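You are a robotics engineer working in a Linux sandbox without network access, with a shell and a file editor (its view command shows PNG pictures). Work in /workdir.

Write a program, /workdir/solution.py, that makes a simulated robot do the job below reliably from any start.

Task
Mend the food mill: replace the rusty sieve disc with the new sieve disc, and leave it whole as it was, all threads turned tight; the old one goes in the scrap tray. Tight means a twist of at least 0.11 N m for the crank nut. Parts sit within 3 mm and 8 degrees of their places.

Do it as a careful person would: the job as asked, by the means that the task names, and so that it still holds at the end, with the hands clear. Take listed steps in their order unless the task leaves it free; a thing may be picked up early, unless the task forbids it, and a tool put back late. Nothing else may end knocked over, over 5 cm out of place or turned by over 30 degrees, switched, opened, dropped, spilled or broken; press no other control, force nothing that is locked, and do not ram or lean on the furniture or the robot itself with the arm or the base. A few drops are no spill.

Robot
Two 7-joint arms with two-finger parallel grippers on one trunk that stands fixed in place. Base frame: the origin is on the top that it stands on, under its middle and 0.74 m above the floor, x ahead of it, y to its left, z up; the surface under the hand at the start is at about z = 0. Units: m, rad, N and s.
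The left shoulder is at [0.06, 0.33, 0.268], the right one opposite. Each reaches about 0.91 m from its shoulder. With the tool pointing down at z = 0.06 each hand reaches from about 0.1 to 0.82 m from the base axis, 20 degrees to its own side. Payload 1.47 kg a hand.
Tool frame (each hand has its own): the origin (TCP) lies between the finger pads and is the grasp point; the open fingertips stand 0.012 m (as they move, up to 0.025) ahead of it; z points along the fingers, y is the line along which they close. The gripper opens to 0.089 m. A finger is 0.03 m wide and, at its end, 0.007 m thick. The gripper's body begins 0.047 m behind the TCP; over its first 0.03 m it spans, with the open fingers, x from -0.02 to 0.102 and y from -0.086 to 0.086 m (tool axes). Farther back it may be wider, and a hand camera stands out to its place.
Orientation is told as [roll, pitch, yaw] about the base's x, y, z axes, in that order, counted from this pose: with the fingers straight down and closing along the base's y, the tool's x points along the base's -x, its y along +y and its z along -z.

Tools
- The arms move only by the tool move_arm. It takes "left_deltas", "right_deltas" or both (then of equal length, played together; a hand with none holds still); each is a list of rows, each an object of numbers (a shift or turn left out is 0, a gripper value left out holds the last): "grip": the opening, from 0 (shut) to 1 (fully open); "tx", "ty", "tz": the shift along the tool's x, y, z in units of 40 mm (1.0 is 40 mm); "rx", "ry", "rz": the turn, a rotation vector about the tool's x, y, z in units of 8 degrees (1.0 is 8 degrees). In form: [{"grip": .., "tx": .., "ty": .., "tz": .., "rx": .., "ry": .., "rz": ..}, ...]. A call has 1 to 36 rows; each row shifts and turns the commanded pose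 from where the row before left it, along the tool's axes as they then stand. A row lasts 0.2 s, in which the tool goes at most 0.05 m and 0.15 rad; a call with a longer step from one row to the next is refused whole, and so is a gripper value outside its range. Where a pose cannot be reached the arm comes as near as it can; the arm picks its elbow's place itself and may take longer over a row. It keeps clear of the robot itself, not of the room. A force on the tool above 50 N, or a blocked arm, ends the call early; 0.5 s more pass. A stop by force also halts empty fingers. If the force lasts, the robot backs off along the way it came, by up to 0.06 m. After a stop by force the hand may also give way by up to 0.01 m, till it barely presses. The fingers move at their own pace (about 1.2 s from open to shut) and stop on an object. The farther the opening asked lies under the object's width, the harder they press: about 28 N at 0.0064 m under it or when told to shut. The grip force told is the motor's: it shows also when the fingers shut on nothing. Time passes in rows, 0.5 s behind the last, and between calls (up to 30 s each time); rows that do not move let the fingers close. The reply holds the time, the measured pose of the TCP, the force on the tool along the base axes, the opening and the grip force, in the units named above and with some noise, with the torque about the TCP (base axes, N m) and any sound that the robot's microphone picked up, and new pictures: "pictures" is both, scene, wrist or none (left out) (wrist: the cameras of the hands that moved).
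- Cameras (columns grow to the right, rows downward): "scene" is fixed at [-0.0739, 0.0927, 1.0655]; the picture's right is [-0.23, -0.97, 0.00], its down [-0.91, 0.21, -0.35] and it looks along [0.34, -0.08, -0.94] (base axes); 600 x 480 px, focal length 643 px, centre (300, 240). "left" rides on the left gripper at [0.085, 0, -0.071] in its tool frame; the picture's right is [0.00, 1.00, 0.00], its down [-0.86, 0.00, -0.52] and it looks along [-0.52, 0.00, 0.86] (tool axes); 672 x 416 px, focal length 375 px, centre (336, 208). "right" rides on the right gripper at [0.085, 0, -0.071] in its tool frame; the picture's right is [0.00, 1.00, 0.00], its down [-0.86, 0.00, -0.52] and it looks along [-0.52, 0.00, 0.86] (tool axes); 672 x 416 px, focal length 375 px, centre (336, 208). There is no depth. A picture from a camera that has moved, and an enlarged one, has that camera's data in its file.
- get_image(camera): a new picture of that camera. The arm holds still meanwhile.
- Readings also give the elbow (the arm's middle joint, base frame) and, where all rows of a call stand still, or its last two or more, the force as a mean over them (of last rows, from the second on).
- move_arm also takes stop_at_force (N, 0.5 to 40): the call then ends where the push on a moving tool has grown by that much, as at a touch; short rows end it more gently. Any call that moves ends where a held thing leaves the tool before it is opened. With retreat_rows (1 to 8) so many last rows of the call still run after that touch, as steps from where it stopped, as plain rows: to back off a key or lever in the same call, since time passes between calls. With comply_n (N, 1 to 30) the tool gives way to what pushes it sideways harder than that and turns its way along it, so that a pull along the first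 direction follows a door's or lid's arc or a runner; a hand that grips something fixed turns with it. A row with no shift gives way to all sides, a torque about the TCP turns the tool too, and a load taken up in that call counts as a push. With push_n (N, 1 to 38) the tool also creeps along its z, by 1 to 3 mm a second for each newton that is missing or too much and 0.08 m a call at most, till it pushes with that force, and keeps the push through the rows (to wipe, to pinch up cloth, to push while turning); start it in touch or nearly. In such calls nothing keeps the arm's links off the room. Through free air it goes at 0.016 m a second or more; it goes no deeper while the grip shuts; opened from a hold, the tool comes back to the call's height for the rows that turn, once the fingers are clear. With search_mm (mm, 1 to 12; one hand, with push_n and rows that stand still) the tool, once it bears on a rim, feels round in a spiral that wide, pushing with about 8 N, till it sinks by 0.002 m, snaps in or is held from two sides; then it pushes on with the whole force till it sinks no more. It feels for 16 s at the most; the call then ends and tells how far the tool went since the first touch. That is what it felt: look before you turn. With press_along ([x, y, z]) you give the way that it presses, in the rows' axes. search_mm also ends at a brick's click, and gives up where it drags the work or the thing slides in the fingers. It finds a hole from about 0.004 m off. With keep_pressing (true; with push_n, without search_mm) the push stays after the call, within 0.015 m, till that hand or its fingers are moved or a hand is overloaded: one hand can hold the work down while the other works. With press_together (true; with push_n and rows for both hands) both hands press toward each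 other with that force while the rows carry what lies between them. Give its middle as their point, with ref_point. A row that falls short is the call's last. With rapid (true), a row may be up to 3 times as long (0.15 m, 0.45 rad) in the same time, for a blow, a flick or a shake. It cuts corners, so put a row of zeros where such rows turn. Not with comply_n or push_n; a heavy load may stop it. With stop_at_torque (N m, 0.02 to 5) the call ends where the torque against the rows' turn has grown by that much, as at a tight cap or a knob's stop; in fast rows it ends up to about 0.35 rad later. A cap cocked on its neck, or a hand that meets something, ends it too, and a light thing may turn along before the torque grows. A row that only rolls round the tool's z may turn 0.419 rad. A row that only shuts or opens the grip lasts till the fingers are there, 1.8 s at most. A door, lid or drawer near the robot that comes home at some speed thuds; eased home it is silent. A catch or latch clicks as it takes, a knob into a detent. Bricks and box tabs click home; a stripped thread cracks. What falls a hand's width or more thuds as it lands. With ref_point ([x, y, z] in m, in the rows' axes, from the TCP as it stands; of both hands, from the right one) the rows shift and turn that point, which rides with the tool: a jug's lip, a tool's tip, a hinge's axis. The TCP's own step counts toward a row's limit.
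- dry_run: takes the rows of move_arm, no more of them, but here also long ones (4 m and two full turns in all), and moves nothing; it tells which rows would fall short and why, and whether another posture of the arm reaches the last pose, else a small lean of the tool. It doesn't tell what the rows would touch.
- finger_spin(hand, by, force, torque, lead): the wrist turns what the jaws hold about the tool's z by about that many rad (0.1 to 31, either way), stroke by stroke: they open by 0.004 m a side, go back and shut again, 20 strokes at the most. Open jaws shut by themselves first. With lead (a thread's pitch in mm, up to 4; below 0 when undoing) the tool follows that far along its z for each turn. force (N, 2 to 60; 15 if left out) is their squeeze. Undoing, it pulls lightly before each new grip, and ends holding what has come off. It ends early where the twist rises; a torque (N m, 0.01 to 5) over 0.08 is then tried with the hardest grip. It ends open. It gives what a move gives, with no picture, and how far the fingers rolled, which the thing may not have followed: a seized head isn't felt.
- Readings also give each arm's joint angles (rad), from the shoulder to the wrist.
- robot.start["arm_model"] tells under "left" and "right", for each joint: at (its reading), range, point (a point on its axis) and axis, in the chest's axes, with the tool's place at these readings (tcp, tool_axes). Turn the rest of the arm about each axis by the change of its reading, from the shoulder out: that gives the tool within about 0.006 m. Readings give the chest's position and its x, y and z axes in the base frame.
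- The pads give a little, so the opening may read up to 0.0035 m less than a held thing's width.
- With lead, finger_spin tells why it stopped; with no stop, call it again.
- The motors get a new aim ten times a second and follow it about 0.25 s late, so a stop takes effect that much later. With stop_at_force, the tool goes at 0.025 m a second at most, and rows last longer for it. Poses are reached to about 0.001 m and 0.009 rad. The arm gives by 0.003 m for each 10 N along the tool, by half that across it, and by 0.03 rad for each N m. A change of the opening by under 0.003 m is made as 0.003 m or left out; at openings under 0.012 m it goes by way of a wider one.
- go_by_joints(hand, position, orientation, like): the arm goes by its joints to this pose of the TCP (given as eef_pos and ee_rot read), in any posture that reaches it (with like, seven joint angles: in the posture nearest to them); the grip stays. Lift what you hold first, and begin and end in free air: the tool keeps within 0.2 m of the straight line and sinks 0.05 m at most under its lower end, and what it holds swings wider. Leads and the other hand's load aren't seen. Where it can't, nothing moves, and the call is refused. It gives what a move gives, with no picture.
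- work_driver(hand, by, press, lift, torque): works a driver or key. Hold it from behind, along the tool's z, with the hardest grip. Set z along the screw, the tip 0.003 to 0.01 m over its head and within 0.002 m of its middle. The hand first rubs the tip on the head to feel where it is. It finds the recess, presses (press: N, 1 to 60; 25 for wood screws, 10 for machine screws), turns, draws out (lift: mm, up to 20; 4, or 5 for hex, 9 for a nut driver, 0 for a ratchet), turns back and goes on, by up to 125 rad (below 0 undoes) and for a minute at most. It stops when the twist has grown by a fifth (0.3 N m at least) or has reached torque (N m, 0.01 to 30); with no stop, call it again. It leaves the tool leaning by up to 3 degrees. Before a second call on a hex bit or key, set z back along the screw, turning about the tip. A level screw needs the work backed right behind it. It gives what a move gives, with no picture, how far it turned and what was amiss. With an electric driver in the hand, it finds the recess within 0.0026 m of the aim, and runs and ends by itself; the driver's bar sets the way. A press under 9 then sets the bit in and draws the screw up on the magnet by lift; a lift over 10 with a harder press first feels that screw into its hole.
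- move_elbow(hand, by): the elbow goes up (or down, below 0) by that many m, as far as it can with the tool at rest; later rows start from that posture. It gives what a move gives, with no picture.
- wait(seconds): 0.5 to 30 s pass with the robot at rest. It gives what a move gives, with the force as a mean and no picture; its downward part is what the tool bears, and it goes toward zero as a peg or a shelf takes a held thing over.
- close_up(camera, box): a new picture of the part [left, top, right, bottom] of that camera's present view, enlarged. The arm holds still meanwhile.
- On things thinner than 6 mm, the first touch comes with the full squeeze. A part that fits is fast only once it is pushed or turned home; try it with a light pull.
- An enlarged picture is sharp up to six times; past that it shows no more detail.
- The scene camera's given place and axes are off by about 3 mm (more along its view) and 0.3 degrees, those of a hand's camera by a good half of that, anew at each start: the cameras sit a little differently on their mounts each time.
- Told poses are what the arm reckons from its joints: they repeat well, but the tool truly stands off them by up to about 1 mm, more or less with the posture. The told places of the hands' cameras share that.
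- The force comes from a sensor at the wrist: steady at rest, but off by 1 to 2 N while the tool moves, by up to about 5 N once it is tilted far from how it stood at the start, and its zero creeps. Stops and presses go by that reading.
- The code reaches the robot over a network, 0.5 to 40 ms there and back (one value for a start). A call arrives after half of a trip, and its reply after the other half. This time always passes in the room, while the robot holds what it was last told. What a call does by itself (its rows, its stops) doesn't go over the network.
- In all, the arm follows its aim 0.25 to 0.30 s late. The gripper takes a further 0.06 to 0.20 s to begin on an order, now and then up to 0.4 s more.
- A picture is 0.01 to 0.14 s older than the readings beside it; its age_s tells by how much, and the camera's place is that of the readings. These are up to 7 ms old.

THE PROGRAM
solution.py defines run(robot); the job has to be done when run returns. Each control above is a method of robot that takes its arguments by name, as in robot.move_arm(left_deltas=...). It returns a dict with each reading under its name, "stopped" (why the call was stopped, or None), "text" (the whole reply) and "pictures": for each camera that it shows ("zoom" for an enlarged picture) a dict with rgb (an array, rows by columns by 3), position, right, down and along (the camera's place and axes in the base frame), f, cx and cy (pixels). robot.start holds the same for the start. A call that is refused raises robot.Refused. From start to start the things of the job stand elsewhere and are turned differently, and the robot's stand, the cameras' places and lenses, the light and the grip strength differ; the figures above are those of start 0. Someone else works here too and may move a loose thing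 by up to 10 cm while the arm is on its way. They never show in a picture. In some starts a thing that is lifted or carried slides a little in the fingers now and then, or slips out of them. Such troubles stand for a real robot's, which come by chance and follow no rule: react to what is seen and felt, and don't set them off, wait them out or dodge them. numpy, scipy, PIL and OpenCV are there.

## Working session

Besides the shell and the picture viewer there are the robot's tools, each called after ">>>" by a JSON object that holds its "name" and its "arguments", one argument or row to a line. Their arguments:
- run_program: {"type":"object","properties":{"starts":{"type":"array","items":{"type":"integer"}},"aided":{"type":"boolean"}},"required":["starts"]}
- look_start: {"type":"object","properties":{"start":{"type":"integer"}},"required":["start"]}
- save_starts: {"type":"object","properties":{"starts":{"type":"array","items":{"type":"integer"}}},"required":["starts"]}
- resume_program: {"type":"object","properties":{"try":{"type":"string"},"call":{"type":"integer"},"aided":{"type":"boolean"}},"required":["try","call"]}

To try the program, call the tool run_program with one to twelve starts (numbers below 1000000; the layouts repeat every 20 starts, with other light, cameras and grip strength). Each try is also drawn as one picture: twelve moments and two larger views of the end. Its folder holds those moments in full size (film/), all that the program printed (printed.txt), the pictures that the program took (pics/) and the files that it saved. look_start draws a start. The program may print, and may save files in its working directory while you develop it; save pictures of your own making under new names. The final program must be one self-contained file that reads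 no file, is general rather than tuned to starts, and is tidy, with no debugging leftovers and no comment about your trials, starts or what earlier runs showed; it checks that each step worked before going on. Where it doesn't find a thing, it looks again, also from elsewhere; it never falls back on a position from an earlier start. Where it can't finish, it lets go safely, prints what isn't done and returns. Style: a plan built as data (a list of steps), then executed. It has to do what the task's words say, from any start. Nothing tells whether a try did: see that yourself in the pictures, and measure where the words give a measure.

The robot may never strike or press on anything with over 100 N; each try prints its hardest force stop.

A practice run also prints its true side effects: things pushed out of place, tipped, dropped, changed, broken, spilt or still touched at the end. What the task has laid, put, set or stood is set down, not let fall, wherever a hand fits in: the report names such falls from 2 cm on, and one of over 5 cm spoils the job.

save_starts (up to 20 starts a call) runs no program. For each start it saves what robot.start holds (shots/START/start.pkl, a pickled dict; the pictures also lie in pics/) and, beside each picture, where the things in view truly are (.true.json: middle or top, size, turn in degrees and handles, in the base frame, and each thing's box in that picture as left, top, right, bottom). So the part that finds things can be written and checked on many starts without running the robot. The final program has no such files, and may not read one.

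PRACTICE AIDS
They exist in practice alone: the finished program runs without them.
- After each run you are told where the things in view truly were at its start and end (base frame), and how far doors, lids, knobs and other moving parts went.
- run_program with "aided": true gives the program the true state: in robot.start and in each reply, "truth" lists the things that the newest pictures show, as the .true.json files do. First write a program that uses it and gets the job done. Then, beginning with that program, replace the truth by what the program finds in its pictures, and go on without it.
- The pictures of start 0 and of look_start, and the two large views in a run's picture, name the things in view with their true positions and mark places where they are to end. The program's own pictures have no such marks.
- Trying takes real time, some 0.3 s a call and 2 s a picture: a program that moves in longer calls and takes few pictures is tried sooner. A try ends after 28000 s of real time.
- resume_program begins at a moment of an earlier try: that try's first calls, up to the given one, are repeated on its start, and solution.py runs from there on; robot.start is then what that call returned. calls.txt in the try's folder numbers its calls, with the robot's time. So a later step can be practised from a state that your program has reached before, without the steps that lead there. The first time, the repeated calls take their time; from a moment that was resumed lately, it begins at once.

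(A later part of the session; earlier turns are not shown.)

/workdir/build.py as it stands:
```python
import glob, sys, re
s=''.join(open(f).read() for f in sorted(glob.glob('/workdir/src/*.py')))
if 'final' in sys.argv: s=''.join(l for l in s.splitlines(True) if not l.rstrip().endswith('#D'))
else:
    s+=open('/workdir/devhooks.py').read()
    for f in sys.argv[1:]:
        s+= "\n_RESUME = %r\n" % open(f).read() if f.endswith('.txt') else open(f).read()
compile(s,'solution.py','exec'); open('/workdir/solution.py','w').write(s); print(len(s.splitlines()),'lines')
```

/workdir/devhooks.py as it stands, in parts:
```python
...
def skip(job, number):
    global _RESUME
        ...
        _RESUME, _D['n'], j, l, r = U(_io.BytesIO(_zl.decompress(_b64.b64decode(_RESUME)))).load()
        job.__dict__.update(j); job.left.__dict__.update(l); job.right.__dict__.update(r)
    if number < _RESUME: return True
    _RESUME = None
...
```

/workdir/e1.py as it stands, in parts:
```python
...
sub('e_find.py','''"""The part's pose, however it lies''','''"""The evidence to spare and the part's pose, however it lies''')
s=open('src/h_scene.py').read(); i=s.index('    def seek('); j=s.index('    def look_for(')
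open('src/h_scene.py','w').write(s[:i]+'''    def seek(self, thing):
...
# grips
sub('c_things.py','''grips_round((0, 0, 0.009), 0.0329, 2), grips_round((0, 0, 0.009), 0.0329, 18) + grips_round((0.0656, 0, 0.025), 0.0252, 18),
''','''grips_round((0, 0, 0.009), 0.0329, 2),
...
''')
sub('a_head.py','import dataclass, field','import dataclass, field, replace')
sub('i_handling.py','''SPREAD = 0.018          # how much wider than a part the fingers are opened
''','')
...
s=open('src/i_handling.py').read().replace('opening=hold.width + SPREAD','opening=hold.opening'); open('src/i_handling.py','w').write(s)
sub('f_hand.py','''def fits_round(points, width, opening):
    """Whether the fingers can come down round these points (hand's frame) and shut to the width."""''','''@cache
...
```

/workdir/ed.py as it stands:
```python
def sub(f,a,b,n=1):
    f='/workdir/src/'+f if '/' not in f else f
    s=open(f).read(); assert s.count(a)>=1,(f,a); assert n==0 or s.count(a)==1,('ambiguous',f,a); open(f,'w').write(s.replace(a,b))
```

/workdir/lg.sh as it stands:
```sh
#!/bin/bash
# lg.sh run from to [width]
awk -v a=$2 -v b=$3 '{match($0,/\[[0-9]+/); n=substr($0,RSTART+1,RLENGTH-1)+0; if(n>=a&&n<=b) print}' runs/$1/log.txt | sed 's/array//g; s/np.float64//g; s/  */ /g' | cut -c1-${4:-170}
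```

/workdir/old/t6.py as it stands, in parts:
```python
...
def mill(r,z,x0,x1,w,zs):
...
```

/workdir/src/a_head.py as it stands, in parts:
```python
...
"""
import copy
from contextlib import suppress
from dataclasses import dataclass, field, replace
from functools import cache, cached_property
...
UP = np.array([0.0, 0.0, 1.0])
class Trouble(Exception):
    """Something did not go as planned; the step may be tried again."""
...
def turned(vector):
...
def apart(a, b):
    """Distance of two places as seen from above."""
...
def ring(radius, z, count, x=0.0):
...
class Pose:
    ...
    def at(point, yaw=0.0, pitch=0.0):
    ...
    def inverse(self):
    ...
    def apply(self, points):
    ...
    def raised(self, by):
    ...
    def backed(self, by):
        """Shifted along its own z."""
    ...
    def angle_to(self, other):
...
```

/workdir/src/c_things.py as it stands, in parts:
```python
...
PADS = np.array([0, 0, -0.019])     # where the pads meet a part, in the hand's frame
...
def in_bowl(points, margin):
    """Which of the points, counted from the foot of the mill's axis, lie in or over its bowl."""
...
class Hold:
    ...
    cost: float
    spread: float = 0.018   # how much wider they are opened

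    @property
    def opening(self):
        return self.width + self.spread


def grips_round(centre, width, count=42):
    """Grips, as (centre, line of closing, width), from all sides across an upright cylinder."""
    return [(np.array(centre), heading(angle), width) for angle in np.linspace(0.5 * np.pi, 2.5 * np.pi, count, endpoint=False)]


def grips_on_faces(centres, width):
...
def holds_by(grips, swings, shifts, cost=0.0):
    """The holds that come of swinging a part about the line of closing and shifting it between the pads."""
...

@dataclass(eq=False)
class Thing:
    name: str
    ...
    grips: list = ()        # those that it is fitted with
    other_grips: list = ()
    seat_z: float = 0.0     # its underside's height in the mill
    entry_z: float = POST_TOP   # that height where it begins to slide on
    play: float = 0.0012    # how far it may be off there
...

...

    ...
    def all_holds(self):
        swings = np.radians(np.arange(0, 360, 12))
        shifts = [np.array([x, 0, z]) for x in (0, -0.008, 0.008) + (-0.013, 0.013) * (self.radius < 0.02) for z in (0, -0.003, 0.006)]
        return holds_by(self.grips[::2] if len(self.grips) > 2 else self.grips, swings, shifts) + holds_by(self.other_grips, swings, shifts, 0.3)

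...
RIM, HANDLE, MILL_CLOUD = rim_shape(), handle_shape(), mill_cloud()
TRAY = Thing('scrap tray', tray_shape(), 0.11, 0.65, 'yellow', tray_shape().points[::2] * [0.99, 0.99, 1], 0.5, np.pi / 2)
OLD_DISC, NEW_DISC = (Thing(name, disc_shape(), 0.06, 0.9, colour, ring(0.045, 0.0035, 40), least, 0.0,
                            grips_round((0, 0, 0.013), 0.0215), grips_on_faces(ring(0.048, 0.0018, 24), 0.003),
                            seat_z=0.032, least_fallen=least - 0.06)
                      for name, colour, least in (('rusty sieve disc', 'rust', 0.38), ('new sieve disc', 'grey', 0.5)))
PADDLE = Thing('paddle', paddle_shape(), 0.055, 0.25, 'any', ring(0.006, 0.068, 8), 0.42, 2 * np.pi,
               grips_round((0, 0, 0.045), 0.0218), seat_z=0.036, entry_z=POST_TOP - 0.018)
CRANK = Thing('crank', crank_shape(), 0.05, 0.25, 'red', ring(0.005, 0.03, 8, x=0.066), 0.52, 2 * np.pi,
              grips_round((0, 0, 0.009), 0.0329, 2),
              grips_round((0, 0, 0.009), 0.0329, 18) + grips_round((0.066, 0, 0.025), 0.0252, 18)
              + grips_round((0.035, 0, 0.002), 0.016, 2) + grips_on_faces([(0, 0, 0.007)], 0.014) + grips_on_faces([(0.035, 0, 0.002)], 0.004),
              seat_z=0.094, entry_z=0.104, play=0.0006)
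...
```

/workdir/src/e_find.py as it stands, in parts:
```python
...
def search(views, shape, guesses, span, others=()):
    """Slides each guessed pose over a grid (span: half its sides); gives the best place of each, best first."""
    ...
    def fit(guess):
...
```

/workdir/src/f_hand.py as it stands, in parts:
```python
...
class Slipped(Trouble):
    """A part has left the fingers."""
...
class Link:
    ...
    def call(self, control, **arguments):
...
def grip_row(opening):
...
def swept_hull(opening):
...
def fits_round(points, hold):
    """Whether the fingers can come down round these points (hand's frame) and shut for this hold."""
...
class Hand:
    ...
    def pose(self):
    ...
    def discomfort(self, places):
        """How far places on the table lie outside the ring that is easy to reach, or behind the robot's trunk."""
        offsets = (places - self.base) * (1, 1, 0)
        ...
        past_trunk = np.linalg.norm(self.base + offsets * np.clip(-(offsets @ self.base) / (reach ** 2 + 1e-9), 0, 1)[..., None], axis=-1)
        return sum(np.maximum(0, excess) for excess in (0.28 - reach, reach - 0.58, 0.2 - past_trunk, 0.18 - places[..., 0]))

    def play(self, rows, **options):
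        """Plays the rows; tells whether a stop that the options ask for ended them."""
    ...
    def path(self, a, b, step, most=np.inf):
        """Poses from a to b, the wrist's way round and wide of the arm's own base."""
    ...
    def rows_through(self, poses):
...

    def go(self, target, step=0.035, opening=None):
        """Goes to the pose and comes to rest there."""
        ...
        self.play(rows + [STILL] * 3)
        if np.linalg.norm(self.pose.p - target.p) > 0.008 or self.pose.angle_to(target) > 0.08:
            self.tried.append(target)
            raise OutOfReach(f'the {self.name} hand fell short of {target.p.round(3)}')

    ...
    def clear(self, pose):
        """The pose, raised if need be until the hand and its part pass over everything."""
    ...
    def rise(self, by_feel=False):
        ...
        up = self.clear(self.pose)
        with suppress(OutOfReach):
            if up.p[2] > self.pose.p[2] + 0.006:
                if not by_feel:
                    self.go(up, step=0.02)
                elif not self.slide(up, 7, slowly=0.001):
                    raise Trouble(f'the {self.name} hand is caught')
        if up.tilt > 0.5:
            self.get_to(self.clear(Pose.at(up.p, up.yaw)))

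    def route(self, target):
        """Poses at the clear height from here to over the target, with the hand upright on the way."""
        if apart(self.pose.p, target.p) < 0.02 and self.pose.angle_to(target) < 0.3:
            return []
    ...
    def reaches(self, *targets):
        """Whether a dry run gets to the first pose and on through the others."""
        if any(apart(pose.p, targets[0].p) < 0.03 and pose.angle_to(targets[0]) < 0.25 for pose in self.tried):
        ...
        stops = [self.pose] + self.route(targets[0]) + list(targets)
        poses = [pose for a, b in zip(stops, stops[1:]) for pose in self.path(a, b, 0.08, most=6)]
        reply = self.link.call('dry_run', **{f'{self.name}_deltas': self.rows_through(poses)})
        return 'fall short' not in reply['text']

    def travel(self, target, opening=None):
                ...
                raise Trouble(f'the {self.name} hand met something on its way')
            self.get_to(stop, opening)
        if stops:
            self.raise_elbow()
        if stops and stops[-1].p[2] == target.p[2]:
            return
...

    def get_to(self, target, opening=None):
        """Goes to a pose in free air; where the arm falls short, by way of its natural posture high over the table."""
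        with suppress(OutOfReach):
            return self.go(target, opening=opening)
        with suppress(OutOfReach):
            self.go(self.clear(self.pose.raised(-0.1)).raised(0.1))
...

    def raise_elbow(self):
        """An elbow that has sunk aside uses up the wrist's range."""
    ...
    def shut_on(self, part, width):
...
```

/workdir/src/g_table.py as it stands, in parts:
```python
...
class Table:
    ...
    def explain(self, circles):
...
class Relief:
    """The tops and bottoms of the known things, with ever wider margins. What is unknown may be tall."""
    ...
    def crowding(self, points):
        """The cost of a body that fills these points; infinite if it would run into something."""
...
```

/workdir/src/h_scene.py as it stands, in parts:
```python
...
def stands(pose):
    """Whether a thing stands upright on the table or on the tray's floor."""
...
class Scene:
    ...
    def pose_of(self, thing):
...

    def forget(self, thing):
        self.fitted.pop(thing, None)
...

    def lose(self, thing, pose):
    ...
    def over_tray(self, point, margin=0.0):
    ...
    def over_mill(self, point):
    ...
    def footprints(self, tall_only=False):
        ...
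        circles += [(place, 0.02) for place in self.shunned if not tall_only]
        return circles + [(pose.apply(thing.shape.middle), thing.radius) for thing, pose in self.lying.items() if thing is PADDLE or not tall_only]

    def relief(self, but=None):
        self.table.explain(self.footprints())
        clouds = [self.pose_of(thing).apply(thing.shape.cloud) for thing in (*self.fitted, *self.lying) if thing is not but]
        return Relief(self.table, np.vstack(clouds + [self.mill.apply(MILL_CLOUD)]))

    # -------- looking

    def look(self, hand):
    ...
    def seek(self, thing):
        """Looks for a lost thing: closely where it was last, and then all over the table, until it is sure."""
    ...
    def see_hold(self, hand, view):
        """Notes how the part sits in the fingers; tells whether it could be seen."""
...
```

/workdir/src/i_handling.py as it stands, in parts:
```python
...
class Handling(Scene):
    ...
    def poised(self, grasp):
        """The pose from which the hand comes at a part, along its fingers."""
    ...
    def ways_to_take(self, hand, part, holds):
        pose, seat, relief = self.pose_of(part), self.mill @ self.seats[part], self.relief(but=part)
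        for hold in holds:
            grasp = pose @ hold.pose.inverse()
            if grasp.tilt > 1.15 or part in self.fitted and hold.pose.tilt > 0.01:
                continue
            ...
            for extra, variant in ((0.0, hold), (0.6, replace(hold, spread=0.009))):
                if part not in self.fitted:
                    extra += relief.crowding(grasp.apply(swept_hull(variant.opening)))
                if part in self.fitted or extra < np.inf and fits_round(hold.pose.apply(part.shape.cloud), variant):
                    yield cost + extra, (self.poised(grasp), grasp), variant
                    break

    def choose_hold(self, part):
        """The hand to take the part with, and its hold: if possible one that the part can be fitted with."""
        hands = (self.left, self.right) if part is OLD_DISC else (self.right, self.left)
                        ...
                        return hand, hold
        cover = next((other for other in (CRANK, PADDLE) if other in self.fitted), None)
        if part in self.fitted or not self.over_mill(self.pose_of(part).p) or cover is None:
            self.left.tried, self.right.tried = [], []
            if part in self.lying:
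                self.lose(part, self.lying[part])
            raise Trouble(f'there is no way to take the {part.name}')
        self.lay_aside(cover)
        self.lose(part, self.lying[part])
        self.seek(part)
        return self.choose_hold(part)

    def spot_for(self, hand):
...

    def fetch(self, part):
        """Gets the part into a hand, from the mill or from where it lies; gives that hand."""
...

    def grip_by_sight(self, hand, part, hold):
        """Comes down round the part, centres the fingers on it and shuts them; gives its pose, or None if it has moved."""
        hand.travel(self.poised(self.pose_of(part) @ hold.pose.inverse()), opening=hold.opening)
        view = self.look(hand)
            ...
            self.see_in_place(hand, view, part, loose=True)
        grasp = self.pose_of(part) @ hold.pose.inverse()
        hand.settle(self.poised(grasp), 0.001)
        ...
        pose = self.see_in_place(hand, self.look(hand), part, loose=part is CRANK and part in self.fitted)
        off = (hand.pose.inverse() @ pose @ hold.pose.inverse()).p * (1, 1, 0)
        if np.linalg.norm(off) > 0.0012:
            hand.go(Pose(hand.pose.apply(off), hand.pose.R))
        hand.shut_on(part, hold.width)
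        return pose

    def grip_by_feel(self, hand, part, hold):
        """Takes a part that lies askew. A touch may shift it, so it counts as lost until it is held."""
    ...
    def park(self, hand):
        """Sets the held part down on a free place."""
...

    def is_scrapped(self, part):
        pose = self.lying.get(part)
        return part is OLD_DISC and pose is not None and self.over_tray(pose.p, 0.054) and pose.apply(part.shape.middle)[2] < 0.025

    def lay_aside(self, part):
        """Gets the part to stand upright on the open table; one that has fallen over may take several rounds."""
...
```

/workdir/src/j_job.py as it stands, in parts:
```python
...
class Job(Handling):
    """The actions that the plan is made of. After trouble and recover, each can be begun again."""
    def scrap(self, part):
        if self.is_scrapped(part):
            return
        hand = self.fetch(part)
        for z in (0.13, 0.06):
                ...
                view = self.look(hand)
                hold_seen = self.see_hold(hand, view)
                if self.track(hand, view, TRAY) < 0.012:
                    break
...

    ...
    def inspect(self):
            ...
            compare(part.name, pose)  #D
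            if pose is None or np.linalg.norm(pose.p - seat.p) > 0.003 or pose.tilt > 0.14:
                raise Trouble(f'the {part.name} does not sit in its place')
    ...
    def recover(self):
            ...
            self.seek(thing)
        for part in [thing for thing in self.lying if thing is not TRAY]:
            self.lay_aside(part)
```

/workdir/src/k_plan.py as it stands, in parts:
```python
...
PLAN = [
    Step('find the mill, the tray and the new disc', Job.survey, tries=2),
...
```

View /workdir/a.png

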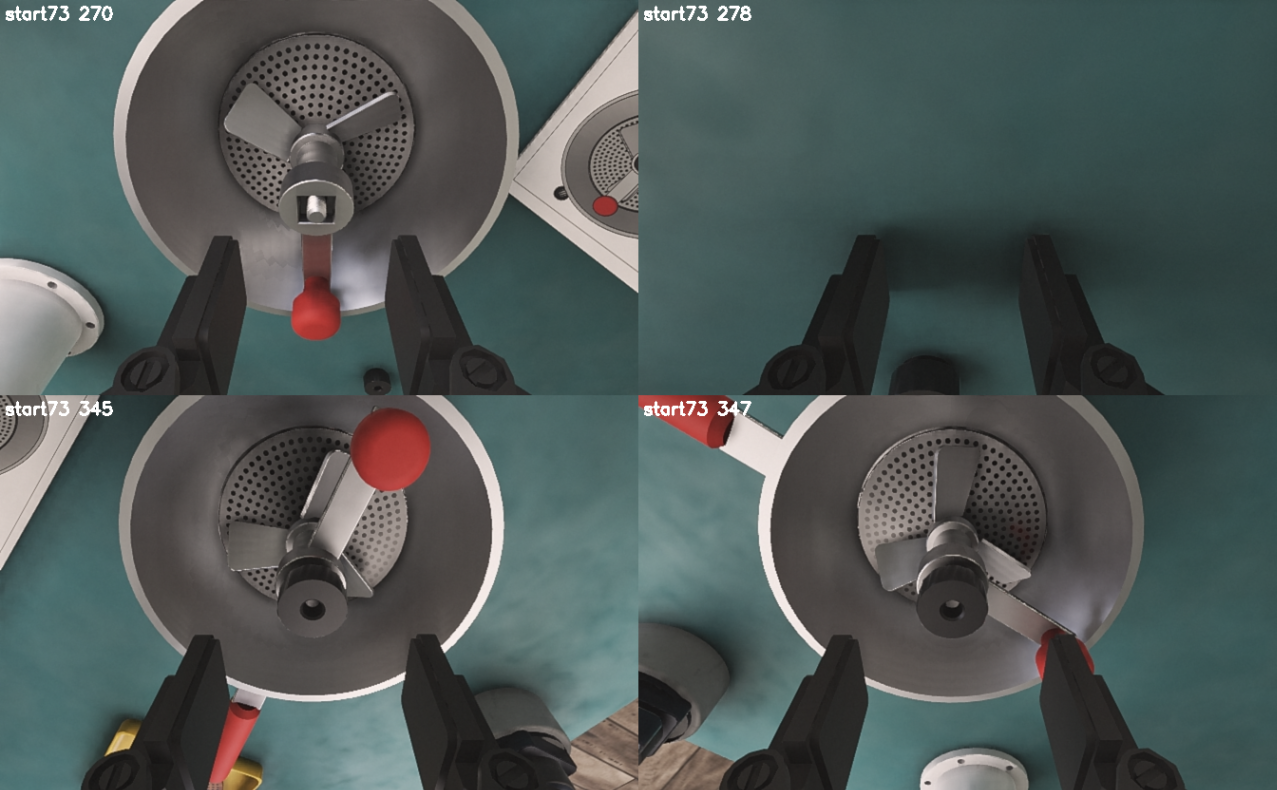

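```bash
cd /workdir; cat > /tmp/e.py <<'E'
from ed import sub
# B
sub('f_hand.py','''        """How far places on the table lie outside the ring that is easy to reach, or behind the robot's trunk."""''',
 '''        """How far places on the table lie outside the ring that is easy to reach, behind the trunk or by the other arm."""''')
sub('f_hand.py','''        return sum(np.maximum(0, excess) for excess in (0.28 - reach, reach - 0.58, 0.2 - past_trunk, 0.18 - places[..., 0]))''',
'''        from_other = np.linalg.norm(offsets + self.base * (0, 2, 0), axis=-1)
        return sum(np.maximum(0, excess) for excess in (0.28 - reach, reach - 0.58, 0.2 - past_trunk, 0.18 - places[..., 0], 0.36 - from_other))''')
sub('f_hand.py','''        """Whether a dry run gets to the first pose and on through the others."""''','''        """Whether a dry run gets to the first pose and on through the others, be it with some straying on the way."""''')
sub('f_hand.py','''        poses = [pose for a, b in zip(stops, stops[1:]) for pose in self.path(a, b, 0.08, most=6)]
        reply = self.link.call('dry_run', **{f'{self.name}_deltas': self.rows_through(poses)})
        return 'fall short' not in reply['text']
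''','''        legs = [self.path(a, b, 0.08, most=6) for a, b in zip(stops, stops[1:])]
        reply = self.link.call('dry_run', **{f'{self.name}_deltas': self.rows_through(list(chain(*legs)))})
        short = re.search(r'fall short: row (?:\\d+, )*(\\d+)', reply['text'])
        return not short or int(short[1]) < sum(map(len, legs[:-len(targets)]))
''')
sub('a_head.py','import copy\n','import copy\nimport re\n')
sub('f_hand.py','''            self.get_to(stop, opening)
        if stops:
            self.raise_elbow()
''','''            with suppress(OutOfReach):
                self.go(stop, opening=opening)
        if stops:
            self.arrive(stops[-1])
            self.raise_elbow()
''')
sub('f_hand.py','''        if up.tilt > 0.5:
            self.get_to(self.clear(Pose.at(up.p, up.yaw)))
''','''        if up.tilt > 0.5:
            upright = self.clear(Pose.at(up.p, up.yaw))
            with suppress(OutOfReach):
                self.go(upright)
            self.arrive(upright)
''')
sub('f_hand.py','''    def get_to(self, target, opening=None):
        """Goes to a pose in free air; where the arm falls short, by way of its natural posture high over the table."""
        with suppress(OutOfReach):
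            return self.go(target, opening=opening)
''','''    def arrive(self, target):
        """Where the arm has fallen short of a pose in free air, goes there by way of its natural posture high over the table."""
        if self.is_at(target):
            return
''')
sub('f_hand.py','''        if np.linalg.norm(self.pose.p - target.p) > 0.008 or self.pose.angle_to(target) > 0.08:
            self.tried''','''        if not self.is_at(target):
            self.tried''')
sub('f_hand.py','''    def go(self, target, step=0.035, opening=None):''','''    def is_at(self, target):
        return np.linalg.norm(self.pose.p - target.p) < 0.008 and self.pose.angle_to(target) < 0.08

    def go(self, target, step=0.035, opening=None):''')
# inspection
sub('j_job.py','np.linalg.norm(pose.p - seat.p) > 0.003 or','np.linalg.norm(pose.p - seat.p) > 0.004 or')
E
python3 /tmp/e.py; grep -n "get_to" src/*
```

```text
(no output)
```

```bash
cd /workdir; cat > /tmp/e.py <<'E'
from ed import sub
sub('h_scene.py','''    def relief(self, but=None):
        self.table.explain(self.footprints())
        clouds = [self.pose_of(thing).apply(thing.shape.cloud) for thing in (*self.fitted, *self.lying) if thing is not but]
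        return Relief(self.table, np.vstack(clouds + [self.mill.apply(MILL_CLOUD)]))
''','''    def relief(self, but=None):
        """What may be in the way; of a part on the post, only the loose things."""
        self.table.explain(self.footprints())
        things = self.lying if but in self.fitted else (*self.fitted, *self.lying)
        clouds = [self.pose_of(thing).apply(thing.shape.cloud) for thing in things if thing is not but]
        return Relief(self.table, np.vstack(clouds + [self.mill.apply(MILL_CLOUD)] * (but not in self.fitted)))
''')
sub('h_scene.py','''    def forget(self, thing):''','''    def middle_of(self, thing):
        return self.pose_of(thing).apply(thing.shape.middle)

    def neighbours(self, part, gap):
        """The other loose things that come within gap of the part's middle, nearest first."""
        gaps = {other: apart(self.middle_of(other), self.middle_of(part)) - other.radius for other in self.lying if other is not part}
        return sorted((other for other in gaps if gaps[other] < gap), key=gaps.get)

    def forget(self, thing):''')
sub('h_scene.py','''[(pose.apply(thing.shape.middle), thing.radius) for thing, pose in self.lying.items() if''','''[(self.middle_of(thing), thing.radius) for thing in self.lying if''')
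sub('i_handling.py','''        for hold in holds:
            grasp = pose @ hold.pose.inverse()
''','''        all_clear = part in self.fitted and not self.neighbours(part, 0.05)
        for hold in holds:
            grasp = pose @ hold.pose.inverse()
''')
sub('i_handling.py','''                if part not in self.fitted:
                    extra += relief.crowding(grasp.apply(swept_hull(variant.opening)))
                if part in self.fitted or extra < np.inf and fits_round(hold.pose.apply(part.shape.cloud), variant):
''','''                if not all_clear:
                    extra += relief.crowding(grasp.apply(swept_hull(variant.opening)))
                if extra < np.inf and (part in self.fitted or fits_round(hold.pose.apply(part.shape.cloud), variant)):
''')
sub('i_handling.py','''    def choose_hold(self, part):
        """The hand to take the part with, and its hold: if possible one that the part can be fitted with."""''','''    def choose_hold(self, part, may_uncover):
        """The hand to take the part with, and its hold: if possible one that the part can be fitted with."""''')
sub('i_handling.py','''        cover = next((other for other in (CRANK, PADDLE) if other in self.fitted), None)
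        if part in self.fitted or not self.over_mill(self.pose_of(part).p) or cover is None:
            self.left.tried, self.right.tried = [], []
            if part in self.lying:
                self.lose(part, self.lying[part])
            raise Trouble(f'there is no way to take the {part.name}')
        self.lay_aside(cover)
        self.lose(part, self.lying[part])
        self.seek(part)
        return self.choose_hold(part)
''','''        if may_uncover and part in self.lying and self.uncover(part):
            return self.choose_hold(part, may_uncover)
        self.left.tried, self.right.tried = [], []
        if part in self.lying:
            self.lose(part, self.lying[part])
        raise Trouble(f'there is no way to take the {part.name}')

    def uncover(self, part):
        """Lays aside what keeps the fingers from a fallen part, which may come along with it; tells whether there was such a thing."""
        covers = [other for other in self.neighbours(part, part.radius + 0.03) if other is not TRAY]
        if in_bowl(self.middle_of(part) - self.mill.p, 0.0):
            covers += sorted(self.fitted, key=lambda other: -other.seat_z)
        if covers:
            hand = self.fetch(covers[0], may_uncover=False)
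            self.lose(part, self.lying[part])
            self.park(hand)
            self.seek(part)
        return bool(covers)
''')
sub('i_handling.py','''    def fetch(self, part):''','''    def fetch(self, part, may_uncover=True):''')
sub('i_handling.py','''self.choose_hold(part)
            grip''','''self.choose_hold(part, may_uncover)
            grip''')
sub('i_handling.py','''        hold_seen = self.see_hold(hand, view)
        ground''','''        hold_seen = self.see_hold(hand, view) and not self.lost       # a lost part may hang on the held one
        ground''')
sub('i_handling.py','''    def is_scrapped(self, part):
        pose = self.lying.get(part)
        return part is OLD_DISC and pose is not None and self.over_tray(pose.p, 0.054) and pose.apply(part.shape.middle)[2] < 0.025
''','''    def is_scrapped(self, part):
        return part is OLD_DISC and part in self.lying and self.over_tray(self.lying[part].p, 0.054) and self.middle_of(part)[2] < 0.025
''')
sub('i_handling.py','''            pose = self.lying.get(part)
            if self.is_scrapped(part) or pose is not None and stands(pose) and not self.over_tray(pose.p):
''','''            if self.is_scrapped(part) or part in self.lying and stands(self.lying[part]) and not self.neighbours(part, 0.0):
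''')
sub('j_job.py','''        if self.is_scrapped(part):
            return
        hand''','''        """Sets the part down in the tray; also if it has fallen in there, as long as its hub can be reached."""
        if self.is_scrapped(part) and not stands(self.lying[part]):
            return
        hand''')
sub('j_job.py','''        for part in [thing for thing in self.lying if thing is not TRAY]:
            self.lay_aside(part)''','''        for part in sorted(set(self.lying) - {TRAY}, key=lambda part: (stands(self.lying[part]), part.radius)):
            self.lay_aside(part)''')
sub('c_things.py','''for x in (0, -0.008, 0.008) + (-0.013, 0.013) * (self.radius < 0.02) for z''','''for x in (0, -0.008, 0.008) + (-0.013, 0.013) * (self.radius < 0.052) for z''')
sub('c_things.py','''              + grips_round((0.035, 0, 0.002), 0.016, 2) + grips_on_faces''','''              + grips_round((0.035, 0, 0.002), 0.016, 2) + grips_round((0.045, 0, 0.002), 0.016, 2) + grips_on_faces''')
sub('/workdir/devhooks.py','''job.left.__dict__.update(l); job.right.__dict__.update(r)''','''job.left.__dict__.update(l); job.right.__dict__.update(r); job.left.table = job.right.table = job.table''')
E
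python3 /tmp/e.py; export OMP_NUM_THREADS=1 OPENBLAS_NUM_THREADS=1; python3 build.py;  python3 t11.py 040_start74:118; python3 t10.py 040_start74:118
```

```text
2249 lines
('040_start74', 118, 'crank') middle in mill [0.0293 0.0179 0.0515] r 0.0343 axis [ 0.06 -0.23 -0.97] {'rusty sieve disc': 0, 'paddle': 2}
 without [] 2653 5
     (np.int64(8), 0.016, 23, np.float64(0.083), array([0.049, 0.003, 0.084]), array([-0.001, -0.008,  0.002]))
     (np.int64(8), 0.016, 35, np.float64(0.088), array([0.042, 0.005, 0.089]), array([-0.002, -0.003,  0.002]))
     (np.int64(8), 0.016, 47, np.float64(0.087), array([ 0.069, -0.   ,  0.089]), array([0.008, 0.023, 0.013]))
     (np.int64(8), 0.016, 35, np.float64(0.088), array([0.042, 0.005, 0.089]), array([0.002, 0.003, 0.002]))
 without ['crank'] 2653 5
     (np.int64(8), 0.016, 23, np.float64(0.083), array([0.049, 0.003, 0.084]), array([-0.001, -0.008,  0.002]))
     (np.int64(8), 0.016, 35, np.float64(0.088), array([0.042, 0.005, 0.089]), array([-0.002, -0.003,  0.002]))
     (np.int64(8), 0.016, 47, np.float64(0.087), array([ 0.069, -0.   ,  0.089]), array([0.008, 0.023, 0.013]))
     (np.int64(8), 0.016, 35, np.float64(0.088), array([0.042, 0.005, 0.089]), array([0.002, 0.003, 0.002]))
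 without ['crank', 'paddle'] 2653 21
     (np.int64(4), 0.016, 11, np.float64(0.083), array([0.089, 0.004, 0.09 ]), array([-0.014, -0.043,  0.013]))
     (np.int64(4), 0.016, 23, np.float64(0.08), array([0.088, 0.006, 0.087]), array([-0.014, -0.043,  0.016]))
     (np.int64(4), 0.016, 23, np.float64(0.083), array([0.087, 0.004, 0.088]), array([-0.014, -0.042,  0.015]))
     (np.int64(4), 0.016, 35, np.float64(0.088), array([0.067, 0.005, 0.094]), array([-0.008, -0.024,  0.015]))
('040_start74', 118, 'crank') 5 5s | 6.8 w0.016 s0.009 lean[  4. -23.] ht144
```

```bash
cd /workdir; ls runs/038_start8 | head -60 | tr '\n' ' '; grep "PRINT\|fallen" runs/038_start8/log.txt | cut -c1-170 | head -30
```

```text
calls.txt film film.png log.txt map101.png map120.png map184.png map76.png pics printed.txt solution.py state_0.txt state_111.txt state_140.txt state_15.txt state_195.txt state_223.txt state_23.txt state_325.txt state_91.txt views.pkl   [102 209s] PRINT FORCED DROP crank 0.76
  [103 212s] PRINT SOUND thud
  [104 213s] PRINT lift the crank off and lay it aside: the crank slipped out of the fingers
  [111 225s] fallen crank 0.85x328@(0.255,-0.031,0.002)/1 -0.01x86@(0.384,-0.195,0.095)/4 -2.61x330@(0.209,-0.040,0.145)/1
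  [121 245s] PRINT FORCED DROP paddle 0.98
  [122 248s] PRINT SOUND thud
  [123 249s] PRINT lift the paddle out and lay it aside: the paddle slipped out of the fingers
  [130 261s] fallen paddle 0.66x415@(0.484,-0.536,0.001)/0 0.01x41@(0.384,-0.195,0.036)/2 -1.62x50@(0.372,-0.159,0.007)/61
  [140 283s] fallen paddle 0.67x516@(0.485,-0.536,0.000)/0 -0.00x20@(0.423,-0.135,0.043)/97 0.01x22@(0.434,-0.145,0.043)/92
  [162 330s] PRINT FORCED DROP rusty sieve disc 0.74
  [163 333s] PRINT SOUND thud
  [164 335s] PRINT put the rusty disc in the scrap tray: the rusty sieve disc slipped out of the fingers
  [171 346s] fallen rusty sieve disc 0.75x374@(0.316,0.080,0.014)/10 0.70x330@(0.316,0.080,0.018)/170 0.00x0@(0.385,-0.196,0.032)/0
  [177 358s] fallen rusty sieve disc 0.77x388@(0.316,0.079,0.014)/10 0.70x341@(0.316,0.080,0.018)/170 -0.22x13@(0.386,-0.196,0.032)/0
  [239 470s] PRINT FORCED DROP new sieve disc 0.56
  [241 474s] PRINT put the new disc in: the new sieve disc slipped out of the fingers
  [248 486s] fallen new sieve disc 0.86x186@(0.317,-0.417,0.021)/179 0.53x134@(0.317,-0.416,0.019)/1 0.36x319@(0.385,-0.196,0.037)/174
  [254 502s] fallen new sieve disc 0.87x326@(0.318,-0.417,0.021)/180 0.50x388@(0.318,-0.417,0.018)/0 0.01x54@(0.369,-0.159,0.042)/47
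  [255 510s] PRINT put the new disc in: there is no way to take the new sieve disc
  [261 522s] fallen new sieve disc 0.87x335@(0.318,-0.417,0.021)/180 0.51x387@(0.318,-0.417,0.018)/0 0.17x85@(0.367,-0.176,0.085)/99
  [262 532s] PRINT put the new disc in: there is no way to take the new sieve disc
  [268 544s] fallen new sieve disc 0.87x336@(0.318,-0.417,0.021)/180 0.51x386@(0.318,-0.417,0.018)/0 0.06x44@(0.376,-0.164,0.049)/45
  [269 552s] PRINT put the new disc in: there is no way to take the new sieve disc
  [275 564s] fallen new sieve disc 0.87x341@(0.318,-0.417,0.021)/180 0.50x388@(0.318,-0.417,0.018)/0 -0.13x44@(0.379,-0.147,0.036)/47
  [276 573s] PRINT put the new disc in: there is no way to take the new sieve disc
  [282 586s] fallen new sieve disc 0.86x344@(0.318,-0.417,0.021)/179 0.51x385@(0.318,-0.417,0.018)/1 -0.09x49@(0.376,-0.149,0.037)/47
  [283 594s] PRINT put the new disc in: there is no way to take the new sieve disc
  [289 606s] fallen new sieve disc 0.87x332@(0.318,-0.417,0.021)/180 0.50x389@(0.318,-0.417,0.018)/0 0.05x39@(0.376,-0.153,0.040)/47
  [290 614s] PRINT put the new disc in: there is no way to take the new sieve disc
  [296 627s] fallen new sieve disc 0.87x334@(0.318,-0.417,0.021)/180 0.51x387@(0.318,-0.417,0.018)/0 0.15x93@(0.358,-0.159,0.043)/47
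```

```bash
cd /workdir; cat > /tmp/e.py <<'E'
from ed import sub
sub('c_things.py','''    spread: float = 0.018   # how much wider they are opened

    @property
    def opening(self):
        return self.width + self.spread
''','''    spread: float = 0.018   # how much wider they are opened
    slant: float = 0.0      # by how much the part is out of line until they shut

    @property
    def opening(self):
        return self.width + self.spread

    def grasp(self, pose):
        """The hand's pose for taking the part that has this pose."""
        return pose @ (Pose(PADS) @ Pose(R=turned([self.slant, 0, 0])) @ Pose(-PADS) @ self.pose if self.slant else self.pose).inverse()
''')
sub('c_things.py','''@dataclass(eq=False)
class Thing:''','''def rim_pinches():
    """Holds for a disc that stands on its hub, where the hand cannot come in level."""
    holds = holds_by(grips_on_faces(ring(0.048, 0.0018, 24), 0.003), np.radians(np.arange(7.5, 360, 15)), [-0.003 * UP], 1.0)
    return [replace(hold, slant=slant, cost=hold.cost + 3 * abs(slant) - 2)
            for hold in holds if hold.pose.p[2] < -0.0695 for slant in (-0.92, -0.84, -0.76, 0.76, 0.84, 0.92)]


@dataclass(eq=False)
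class Thing:''')
sub('c_things.py','''    other_grips: list = ()
''','''    other_grips: list = ()
    other_holds: list = ()
''')
sub('c_things.py','''        return holds_by(self.grips[::2] if len(self.grips) > 2 else self.grips, swings, shifts) + holds_by(self.other_grips, swings, shifts, 0.3)''',
'''        grips = self.grips[::2] if len(self.grips) > 2 else self.grips
        return [*holds_by(grips, swings, shifts), *holds_by(self.other_grips, swings, shifts, 0.3), *self.other_holds]''')
sub('c_things.py','''grips_on_faces(ring(0.048, 0.0018, 24), 0.003),
''','''grips_on_faces(ring(0.048, 0.0018, 24), 0.003), rim_pinches(),
''')
sub('i_handling.py','''            grasp = pose @ hold.pose.inverse()
            if''','''            grasp = hold.grasp(pose)
            if''')
sub('i_handling.py','''self.poised(self.pose_of(part) @ hold.pose.inverse())''','''self.poised(hold.grasp(self.pose_of(part)))''')
sub('i_handling.py','''        grasp = self.pose_of(part) @ hold.pose.inverse()''','''        grasp = hold.grasp(self.pose_of(part))''')
sub('i_handling.py','''(hand.pose.inverse() @ pose @ hold.pose.inverse()).p''','''(hand.pose.inverse() @ hold.grasp(pose)).p''')
sub('i_handling.py','''        grasp = pose @ hold.pose.inverse()
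        self.lose''','''        grasp = hold.grasp(pose)
        self.lose''')
sub('i_handling.py','''        hand.shut_on(part, hold.width)
        del self.lost[part]
        return pose
''','''        if hold.slant:      # it comes into line only as it is lifted
            hand.play([grip_row(0.0)] + hand.rows_through(hand.path(hand.pose, hand.pose.backed(0.02).raised(0.07), 0.006)))
        hand.shut_on(part, hold.width)
        del self.lost[part]
        return hand.pose @ hold.pose if hold.slant else pose
''')
E
python3 /tmp/e.py; export OMP_NUM_THREADS=1 OPENBLAS_NUM_THREADS=1; python3 build.py; python3 t9.py 038_start8:254;  python3 t10.py 038_start8:254; grep -n "=====" runs/038_start8/log.txt; sed -n 240,258p runs/038_start8/calls.txt
```

```text
2265 lines
0 038_8 254 new s z0.24 d0.0 t180 -> err 3 | [7846, 5448] 4s 0.87x329@(0.318,-0.417,0.021)/180 0.49x392@(0.318,-0.417,0.018)/0 0.11x51@(0.388,-0.195,0.092)/47
('038_start8', 254, 'new sieve disc') 105 1s | 3.3 w0.003 s0.018 lean[-47.  -0.] ht90
1:  [0 0s] ===== find the mill, the tray and the new disc
16:  [15 33s] ===== note how the mill is built
30:  [23 52s] ===== undo the crank nut and lay it aside
68:  [91 191s] ===== lift the crank off and lay it aside
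86:  [111 225s] ===== lift the crank off and lay it aside
87:  [111 225s] ===== lift the paddle out and lay it aside
105:  [140 283s] ===== lift the paddle out and lay it aside
106:  [140 283s] ===== put the rusty disc in the scrap tray
145:  [195 399s] ===== put the rusty disc in the scrap tray
165:  [223 439s] ===== put the new disc in
277:  [325 721s] ===== set down what is held
278:  [325 721s] ===== take the hands clear
240 472.8 s move_arm
241 474.2 s move_arm
242 475.4 s move_arm
243 478.0 s move_arm
244 478.0 s get_image
245 481.9 s move_arm
246 481.9 s get_image
247 485.7 s move_arm
248 485.8 s get_image
249 494.3 s move_arm
250 494.4 s get_image
251 498.2 s move_arm
252 498.2 s get_image
253 502.1 s move_arm
254 502.1 s get_image
255 510.2 s move_arm
256 514.6 s move_arm
257 514.7 s get_image
258 518.5 s move_arm
```

```bash
cd /workdir; cat > /tmp/x.py <<'E'

def _slip(job, part, _first=[1]):
    if _first:
        _first.pop(); raise Slipped(NEW_DISC, Pose.at((0.318, -0.417, 0.15)))
    Job.fit(job, part)
PLAN[6].action = _slip
del PLAN[7:]
E
python3 build.py runs/038_start8/state_223.txt /tmp/x.py
```

```text
2274 lines
```

>>> {"name": "resume_program", "arguments": {
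  "try": "038_start8",
  "call": 241,
  "aided": true
}}

```text
start 8: the program ran to its end; ended at 604 s after 58 calls; force stops 0; side effects: mill sieve old was dropped, not set down; picture: runs/041_start8/film.png
truly, at the start (base frame, m): food mill bowl middle [0.379, -0.146, 0.059], turned -75.0 degrees; sieve disc middle [0.209, -0.45, 0.01], turned -15.0 degrees; mill paddle middle [0.386, -0.206, 0.07], turned -75.0 degrees; mill crank middle [0.393, -0.228, 0.11], turned -75.0 degrees; crank nut middle [0.384, -0.197, 0.117], turned -75.0 degrees; rusty sieve disc middle [0.384, -0.197, 0.042], turned -75.0 degrees; scrap tray inside top [0.3, 0.12, 0.004], turned -90.0 degrees; scrap tray middle [0.3, 0.12, 0.01], turned -90.0 degrees; leaflet middle [0.647, -0.24, 0.133], turned -89.0 degrees
truly, at the end (base frame, m): food mill bowl middle [0.379, -0.145, 0.059], turned -75.0 degrees; sieve disc middle [0.385, -0.196, 0.042], turned -1.0 degrees; mill paddle middle [0.486, -0.546, 0.034], turned -83.0 degrees; mill crank middle [0.252, -0.063, 0.017], turned -98.0 degrees; crank nut middle [0.36, -0.527, 0.009], turned 171.0 degrees; rusty sieve disc middle [0.301, 0.123, 0.014], turned -50.0 degrees; scrap tray inside top [0.301, 0.12, 0.004], turned -90.0 degrees; leaflet middle [0.647, -0.24, 0.133], turned -89.0 degrees; scrap tray middle [0.301, 0.12, 0.01], turned -90.0 degrees
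[223] put the new disc in: the new sieve disc slipped out of the fingers
[281] The mill is mended.
```

```bash
cd /workdir; ./lg.sh 041_start8 0 400 200 | grep -v "truth food\|handle\|rim \|tug\|undo \|snug\|anchors"; ./lg.sh 038_start8 160 224 200 | grep -v "truth food\|handle\|rim \|tug\|undo \|snug\|anchors"
```

```text
 [223 0s] ===== put the new disc in
 [223 0s] PRINT put the new disc in: the new sieve disc slipped out of the fingers
 [231 488s] fallen new sieve disc 0.87x327@(0.318,-0.417,0.021)/180 0.50x392@(0.318,-0.417,0.018)/0 -0.01x58@(0.361,-0.164,0.042)/48
 [231 488s] truth new sieve disc err mm [-1. 1.9 21. ] yaw -176.5 -45.0 tilt 179.8 180 at [0.319, -0.419, 0.01]
 [231 488s] none right 0 0 0
 [232 497s] none left 0 0 0
 [233 497s] chosen right 3.5443 105 0 [ 0.2883 -0.4735 0.0332] [-42. -0.2 0. ] 3.0672
 [242 527s] spot [ 0.23 -0.58 0. ] 0.4239
 [243 527s] chosen right 0.9801 490 0 [ 0.2941 -0.5904 0.0612] [62.5 0. 0. ] 4.0351
 [248 538s] held new sieve disc 0.8153 [ 1.6 -2.5 -69.9] [-34.5 -83.3 -0. ] -0.0081 | 0.8101 [ 3.4 -2.4 -80. ] [-19. -88.2 0. ] -10.3194
 [248 538s] truth new sieve disc err mm [8.5 1.3 2.4] yaw 13.1 -85.0 tilt 27.5 28 at [0.226, -0.58, 0.125]
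 [248 538s] ground 94 94
 [249 538s] chosen right 0.9691 490 0 [ 0.2936 -0.592 0.0615] [62.7 -0. -0. ] 4.031
 [251 545s] contact True -0.0045 27.0838
 [262 567s] fallen new sieve disc 0.87x390@(0.234,-0.581,0.001)/0 0.00x0@(0.385,-0.196,0.032)/0 -0.06x0@(0.385,-0.196,0.032)/180
 [262 567s] truth new sieve disc err mm [-0.1 2.2 1. ] yaw 33.1 -82.0 tilt 0.2 0 at [0.234, -0.583, 0.01]
 [262 567s] ===== put the new disc in
 [263 567s] chosen right 0.0003 126 0 [ 0.2339 -0.5808 0.032 ] [0. 0. 0.] 1.5999
 [267 578s] standing new sieve disc [(0.79, ([ 0.234, -0.581, 0. ]), 1.0)]
 [267 578s] truth new sieve disc err mm [0.1 1.9 0. ] yaw 33.1 -82.0 tilt 0.0 0 at [0.234, -0.583, 0.01]
 [270 582s] near new sieve disc 0.8243 [ 234.4 -581.6 0. ] 33.0795 [0. 0. 0.] 1
 [270 582s] truth new sieve disc err mm [0.4 1.4 0. ] yaw 33.1 -82.0 tilt 0.0 0 at [0.234, -0.583, 0.01]
 [274 591s] held new sieve disc 0.7666 [ -0.2 0.5 -31.2] [0.1312 0.2492 0. ] -0.0006 | 0.7668 [ -0.2 0.5 -31.1] [0.1284 0.2407 0. ] -0.0006
 [274 591s] truth new sieve disc err mm [-0.8 1.1 -0.5] yaw 110.9 -1.0 tilt 0.3 0 at [0.387, -0.198, 0.158]
 [276 594s] enter [ 0.3831 -0.1963 0.1543] [ 0.3828 -0.1966 0.0632]
 [278 601s] down 0.0002 [0.0, 0.2, -0.6]
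 [281 604s] near new sieve disc 0.8177 [ 383.7 -195.7 30.5] 111.2386 [ 0.2631 0.4726 -0. ] 1
 [281 604s] truth new sieve disc err mm [-1.3 0.3 -1.5] yaw 111.2 -1.0 tilt 0.5 0 at [0.385, -0.196, 0.042]
 [281 604s] PRINT The mill is mended.
 [281 604s] end
 [162 330s] chosen left 0.0528 35 0 [0.3031 0.1212 0.0436] [-0.1146 0. -0. ] 5.4004
 [162 330s] PRINT FORCED DROP rusty sieve disc 0.74
 [163 333s] PRINT SOUND thud
 [164 335s] PRINT put the rusty disc in the scrap tray: the rusty sieve disc slipped out of the fingers
 [171 346s] fallen rusty sieve disc 0.75x374@(0.316,0.080,0.014)/10 0.70x330@(0.316,0.080,0.018)/170 0.00x0@(0.385,-0.196,0.032)/0
 [177 358s] fallen rusty sieve disc 0.77x388@(0.316,0.079,0.014)/10 0.70x341@(0.316,0.080,0.018)/170 -0.22x13@(0.386,-0.196,0.032)/0
 [177 358s] truth rusty sieve disc err mm [ 0.6 -0.8 -0.2] yaw -12.9 -65.0 tilt 9.7 10 at [0.315, 0.08, 0.024]
 [178 358s] chosen left 0.0645 123 0 [0.3156 0.0847 0.0454] [ 1.5 -9.6 -0. ] 5.327
 [184 381s] spot [0.5 0.22 0. ] 0.5139
 [185 381s] chosen left 0.0 35 0 [0.4996 0.2203 0.0323] [0.3279 0.0599 0. ] 5.3995
 [189 388s] held rusty sieve disc 0.7933 [ 0.5 0.8 -32.5] [-0.1174 0.1358 0. ] -0.0002 | 0.7872 [ 0.5 0.8 -32.5] [-0.1429 0.1224 0. ] -0.0003
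 [189 388s] truth rusty sieve disc err mm [0.1 1. 0.3] yaw 21.1 -32.0 tilt 0.1 0 at [0.5, 0.219, 0.1]
 [189 388s] ground 17 17
 [190 388s] chosen left 0.0013 35 0 [0.4991 0.2201 0.0325] [0.1442 0.1069 0. ] 5.2502
 [192 395s] contact True -0.0002 0.107
 [195 399s] standing rusty sieve disc [(0.8, ([0.501, 0.219, 0. ]), 0.975)]
 [195 399s] truth rusty sieve disc err mm [ 1. 0.3 -0. ] yaw 12.5 -41.0 tilt 0.0 0 at [0.5, 0.219, 0.01]
 [195 399s] ===== put the rusty disc in the scrap tray
 [196 399s] chosen left 0.0002 126 0 [0.501 0.2193 0.032 ] [0. 0. 0.] 5.1011
 [199 402s] standing rusty sieve disc [(0.78, ([0.501, 0.219, 0. ]), 0.975)]
 [199 402s] truth rusty sieve disc err mm [ 0.8 0.2 -0. ] yaw 12.5 -41.0 tilt 0.0 0 at [0.5, 0.219, 0.01]
 [202 406s] near rusty sieve disc 0.7262 [501.2 219.8 0. ] 12.4715 [0. 0. 0.] 1
 [202 406s] truth rusty sieve disc err mm [ 1.2 0.8 -0. ] yaw 12.5 -41.0 tilt 0.0 0 at [0.5, 0.219, 0.01]
 [205 410s] chosen left 0.1895 35 0 [0.3029 0.1213 0.0369] [ 0.0573 -0.2292 -0. ] 5.1005
 [209 416s] held rusty sieve disc 0.7442 [ -0.5 0.4 -32.6] [-0.2615 -0.0456 -0. ] 0.0 | 0.7473 [ -0.5 0.4 -32.6] [-0.2294 -0.044 0. ] 0.0
 [209 416s] truth rusty sieve disc err mm [0.9 1.3 0.2] yaw -13.7 -67.0 tilt 0.5 0 at [0.311, 0.144, 0.144]
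 [209 416s] standing scrap tray [(0.73, ([0.302, 0.122, 0. ]), 1.0)]
 [209 416s] truth scrap tray err mm [0.7 2.3 0. ] yaw 0.5 -90.0 tilt 0.0 0 at [0.301, 0.12, 0.01]
 [210 416s] chosen left 0.1899 35 0 [0.3012 0.1217 0.0366] [-0.0663 0.257 0. ] 5.2524
 [213 421s] held rusty sieve disc 0.6734 [ -0.7 0.6 -32.6] [-0.2091 -0.0256 0. ] 0.0 | 0.6749 [ -0.7 0.6 -32.5] [-0.1728 -0.0249 -0. ] 0.0
 [213 421s] truth rusty sieve disc err mm [ 1.2 1.6 -0.6] yaw -5.5 -59.0 tilt 0.2 1 at [0.305, 0.145, 0.075]
 [213 421s] standing scrap tray [(0.83, ([0.302, 0.123, 0. ]), 0.9473684210526315)]
 [213 421s] truth scrap tray err mm [0.9 3.3 0. ] yaw 0.5 -90.0 tilt 0.0 0 at [0.301, 0.12, 0.01]
 [214 421s] chosen left 0.1897 35 0 [0.3012 0.1224 0.0366] [-0.0422 0.2064 0. ] 5.4032
 [220 436s] contact True 0.0001 0.0545
 [223 439s] standing rusty sieve disc [(0.77, ([0.302, 0.123, 0.004]), 0.95)]
 [223 439s] truth rusty sieve disc err mm [0.6 0.4 0. ] yaw 3.5 -50.0 tilt 0.0 0 at [0.301, 0.123, 0.014]
 [223 439s] ===== put the new disc in
```

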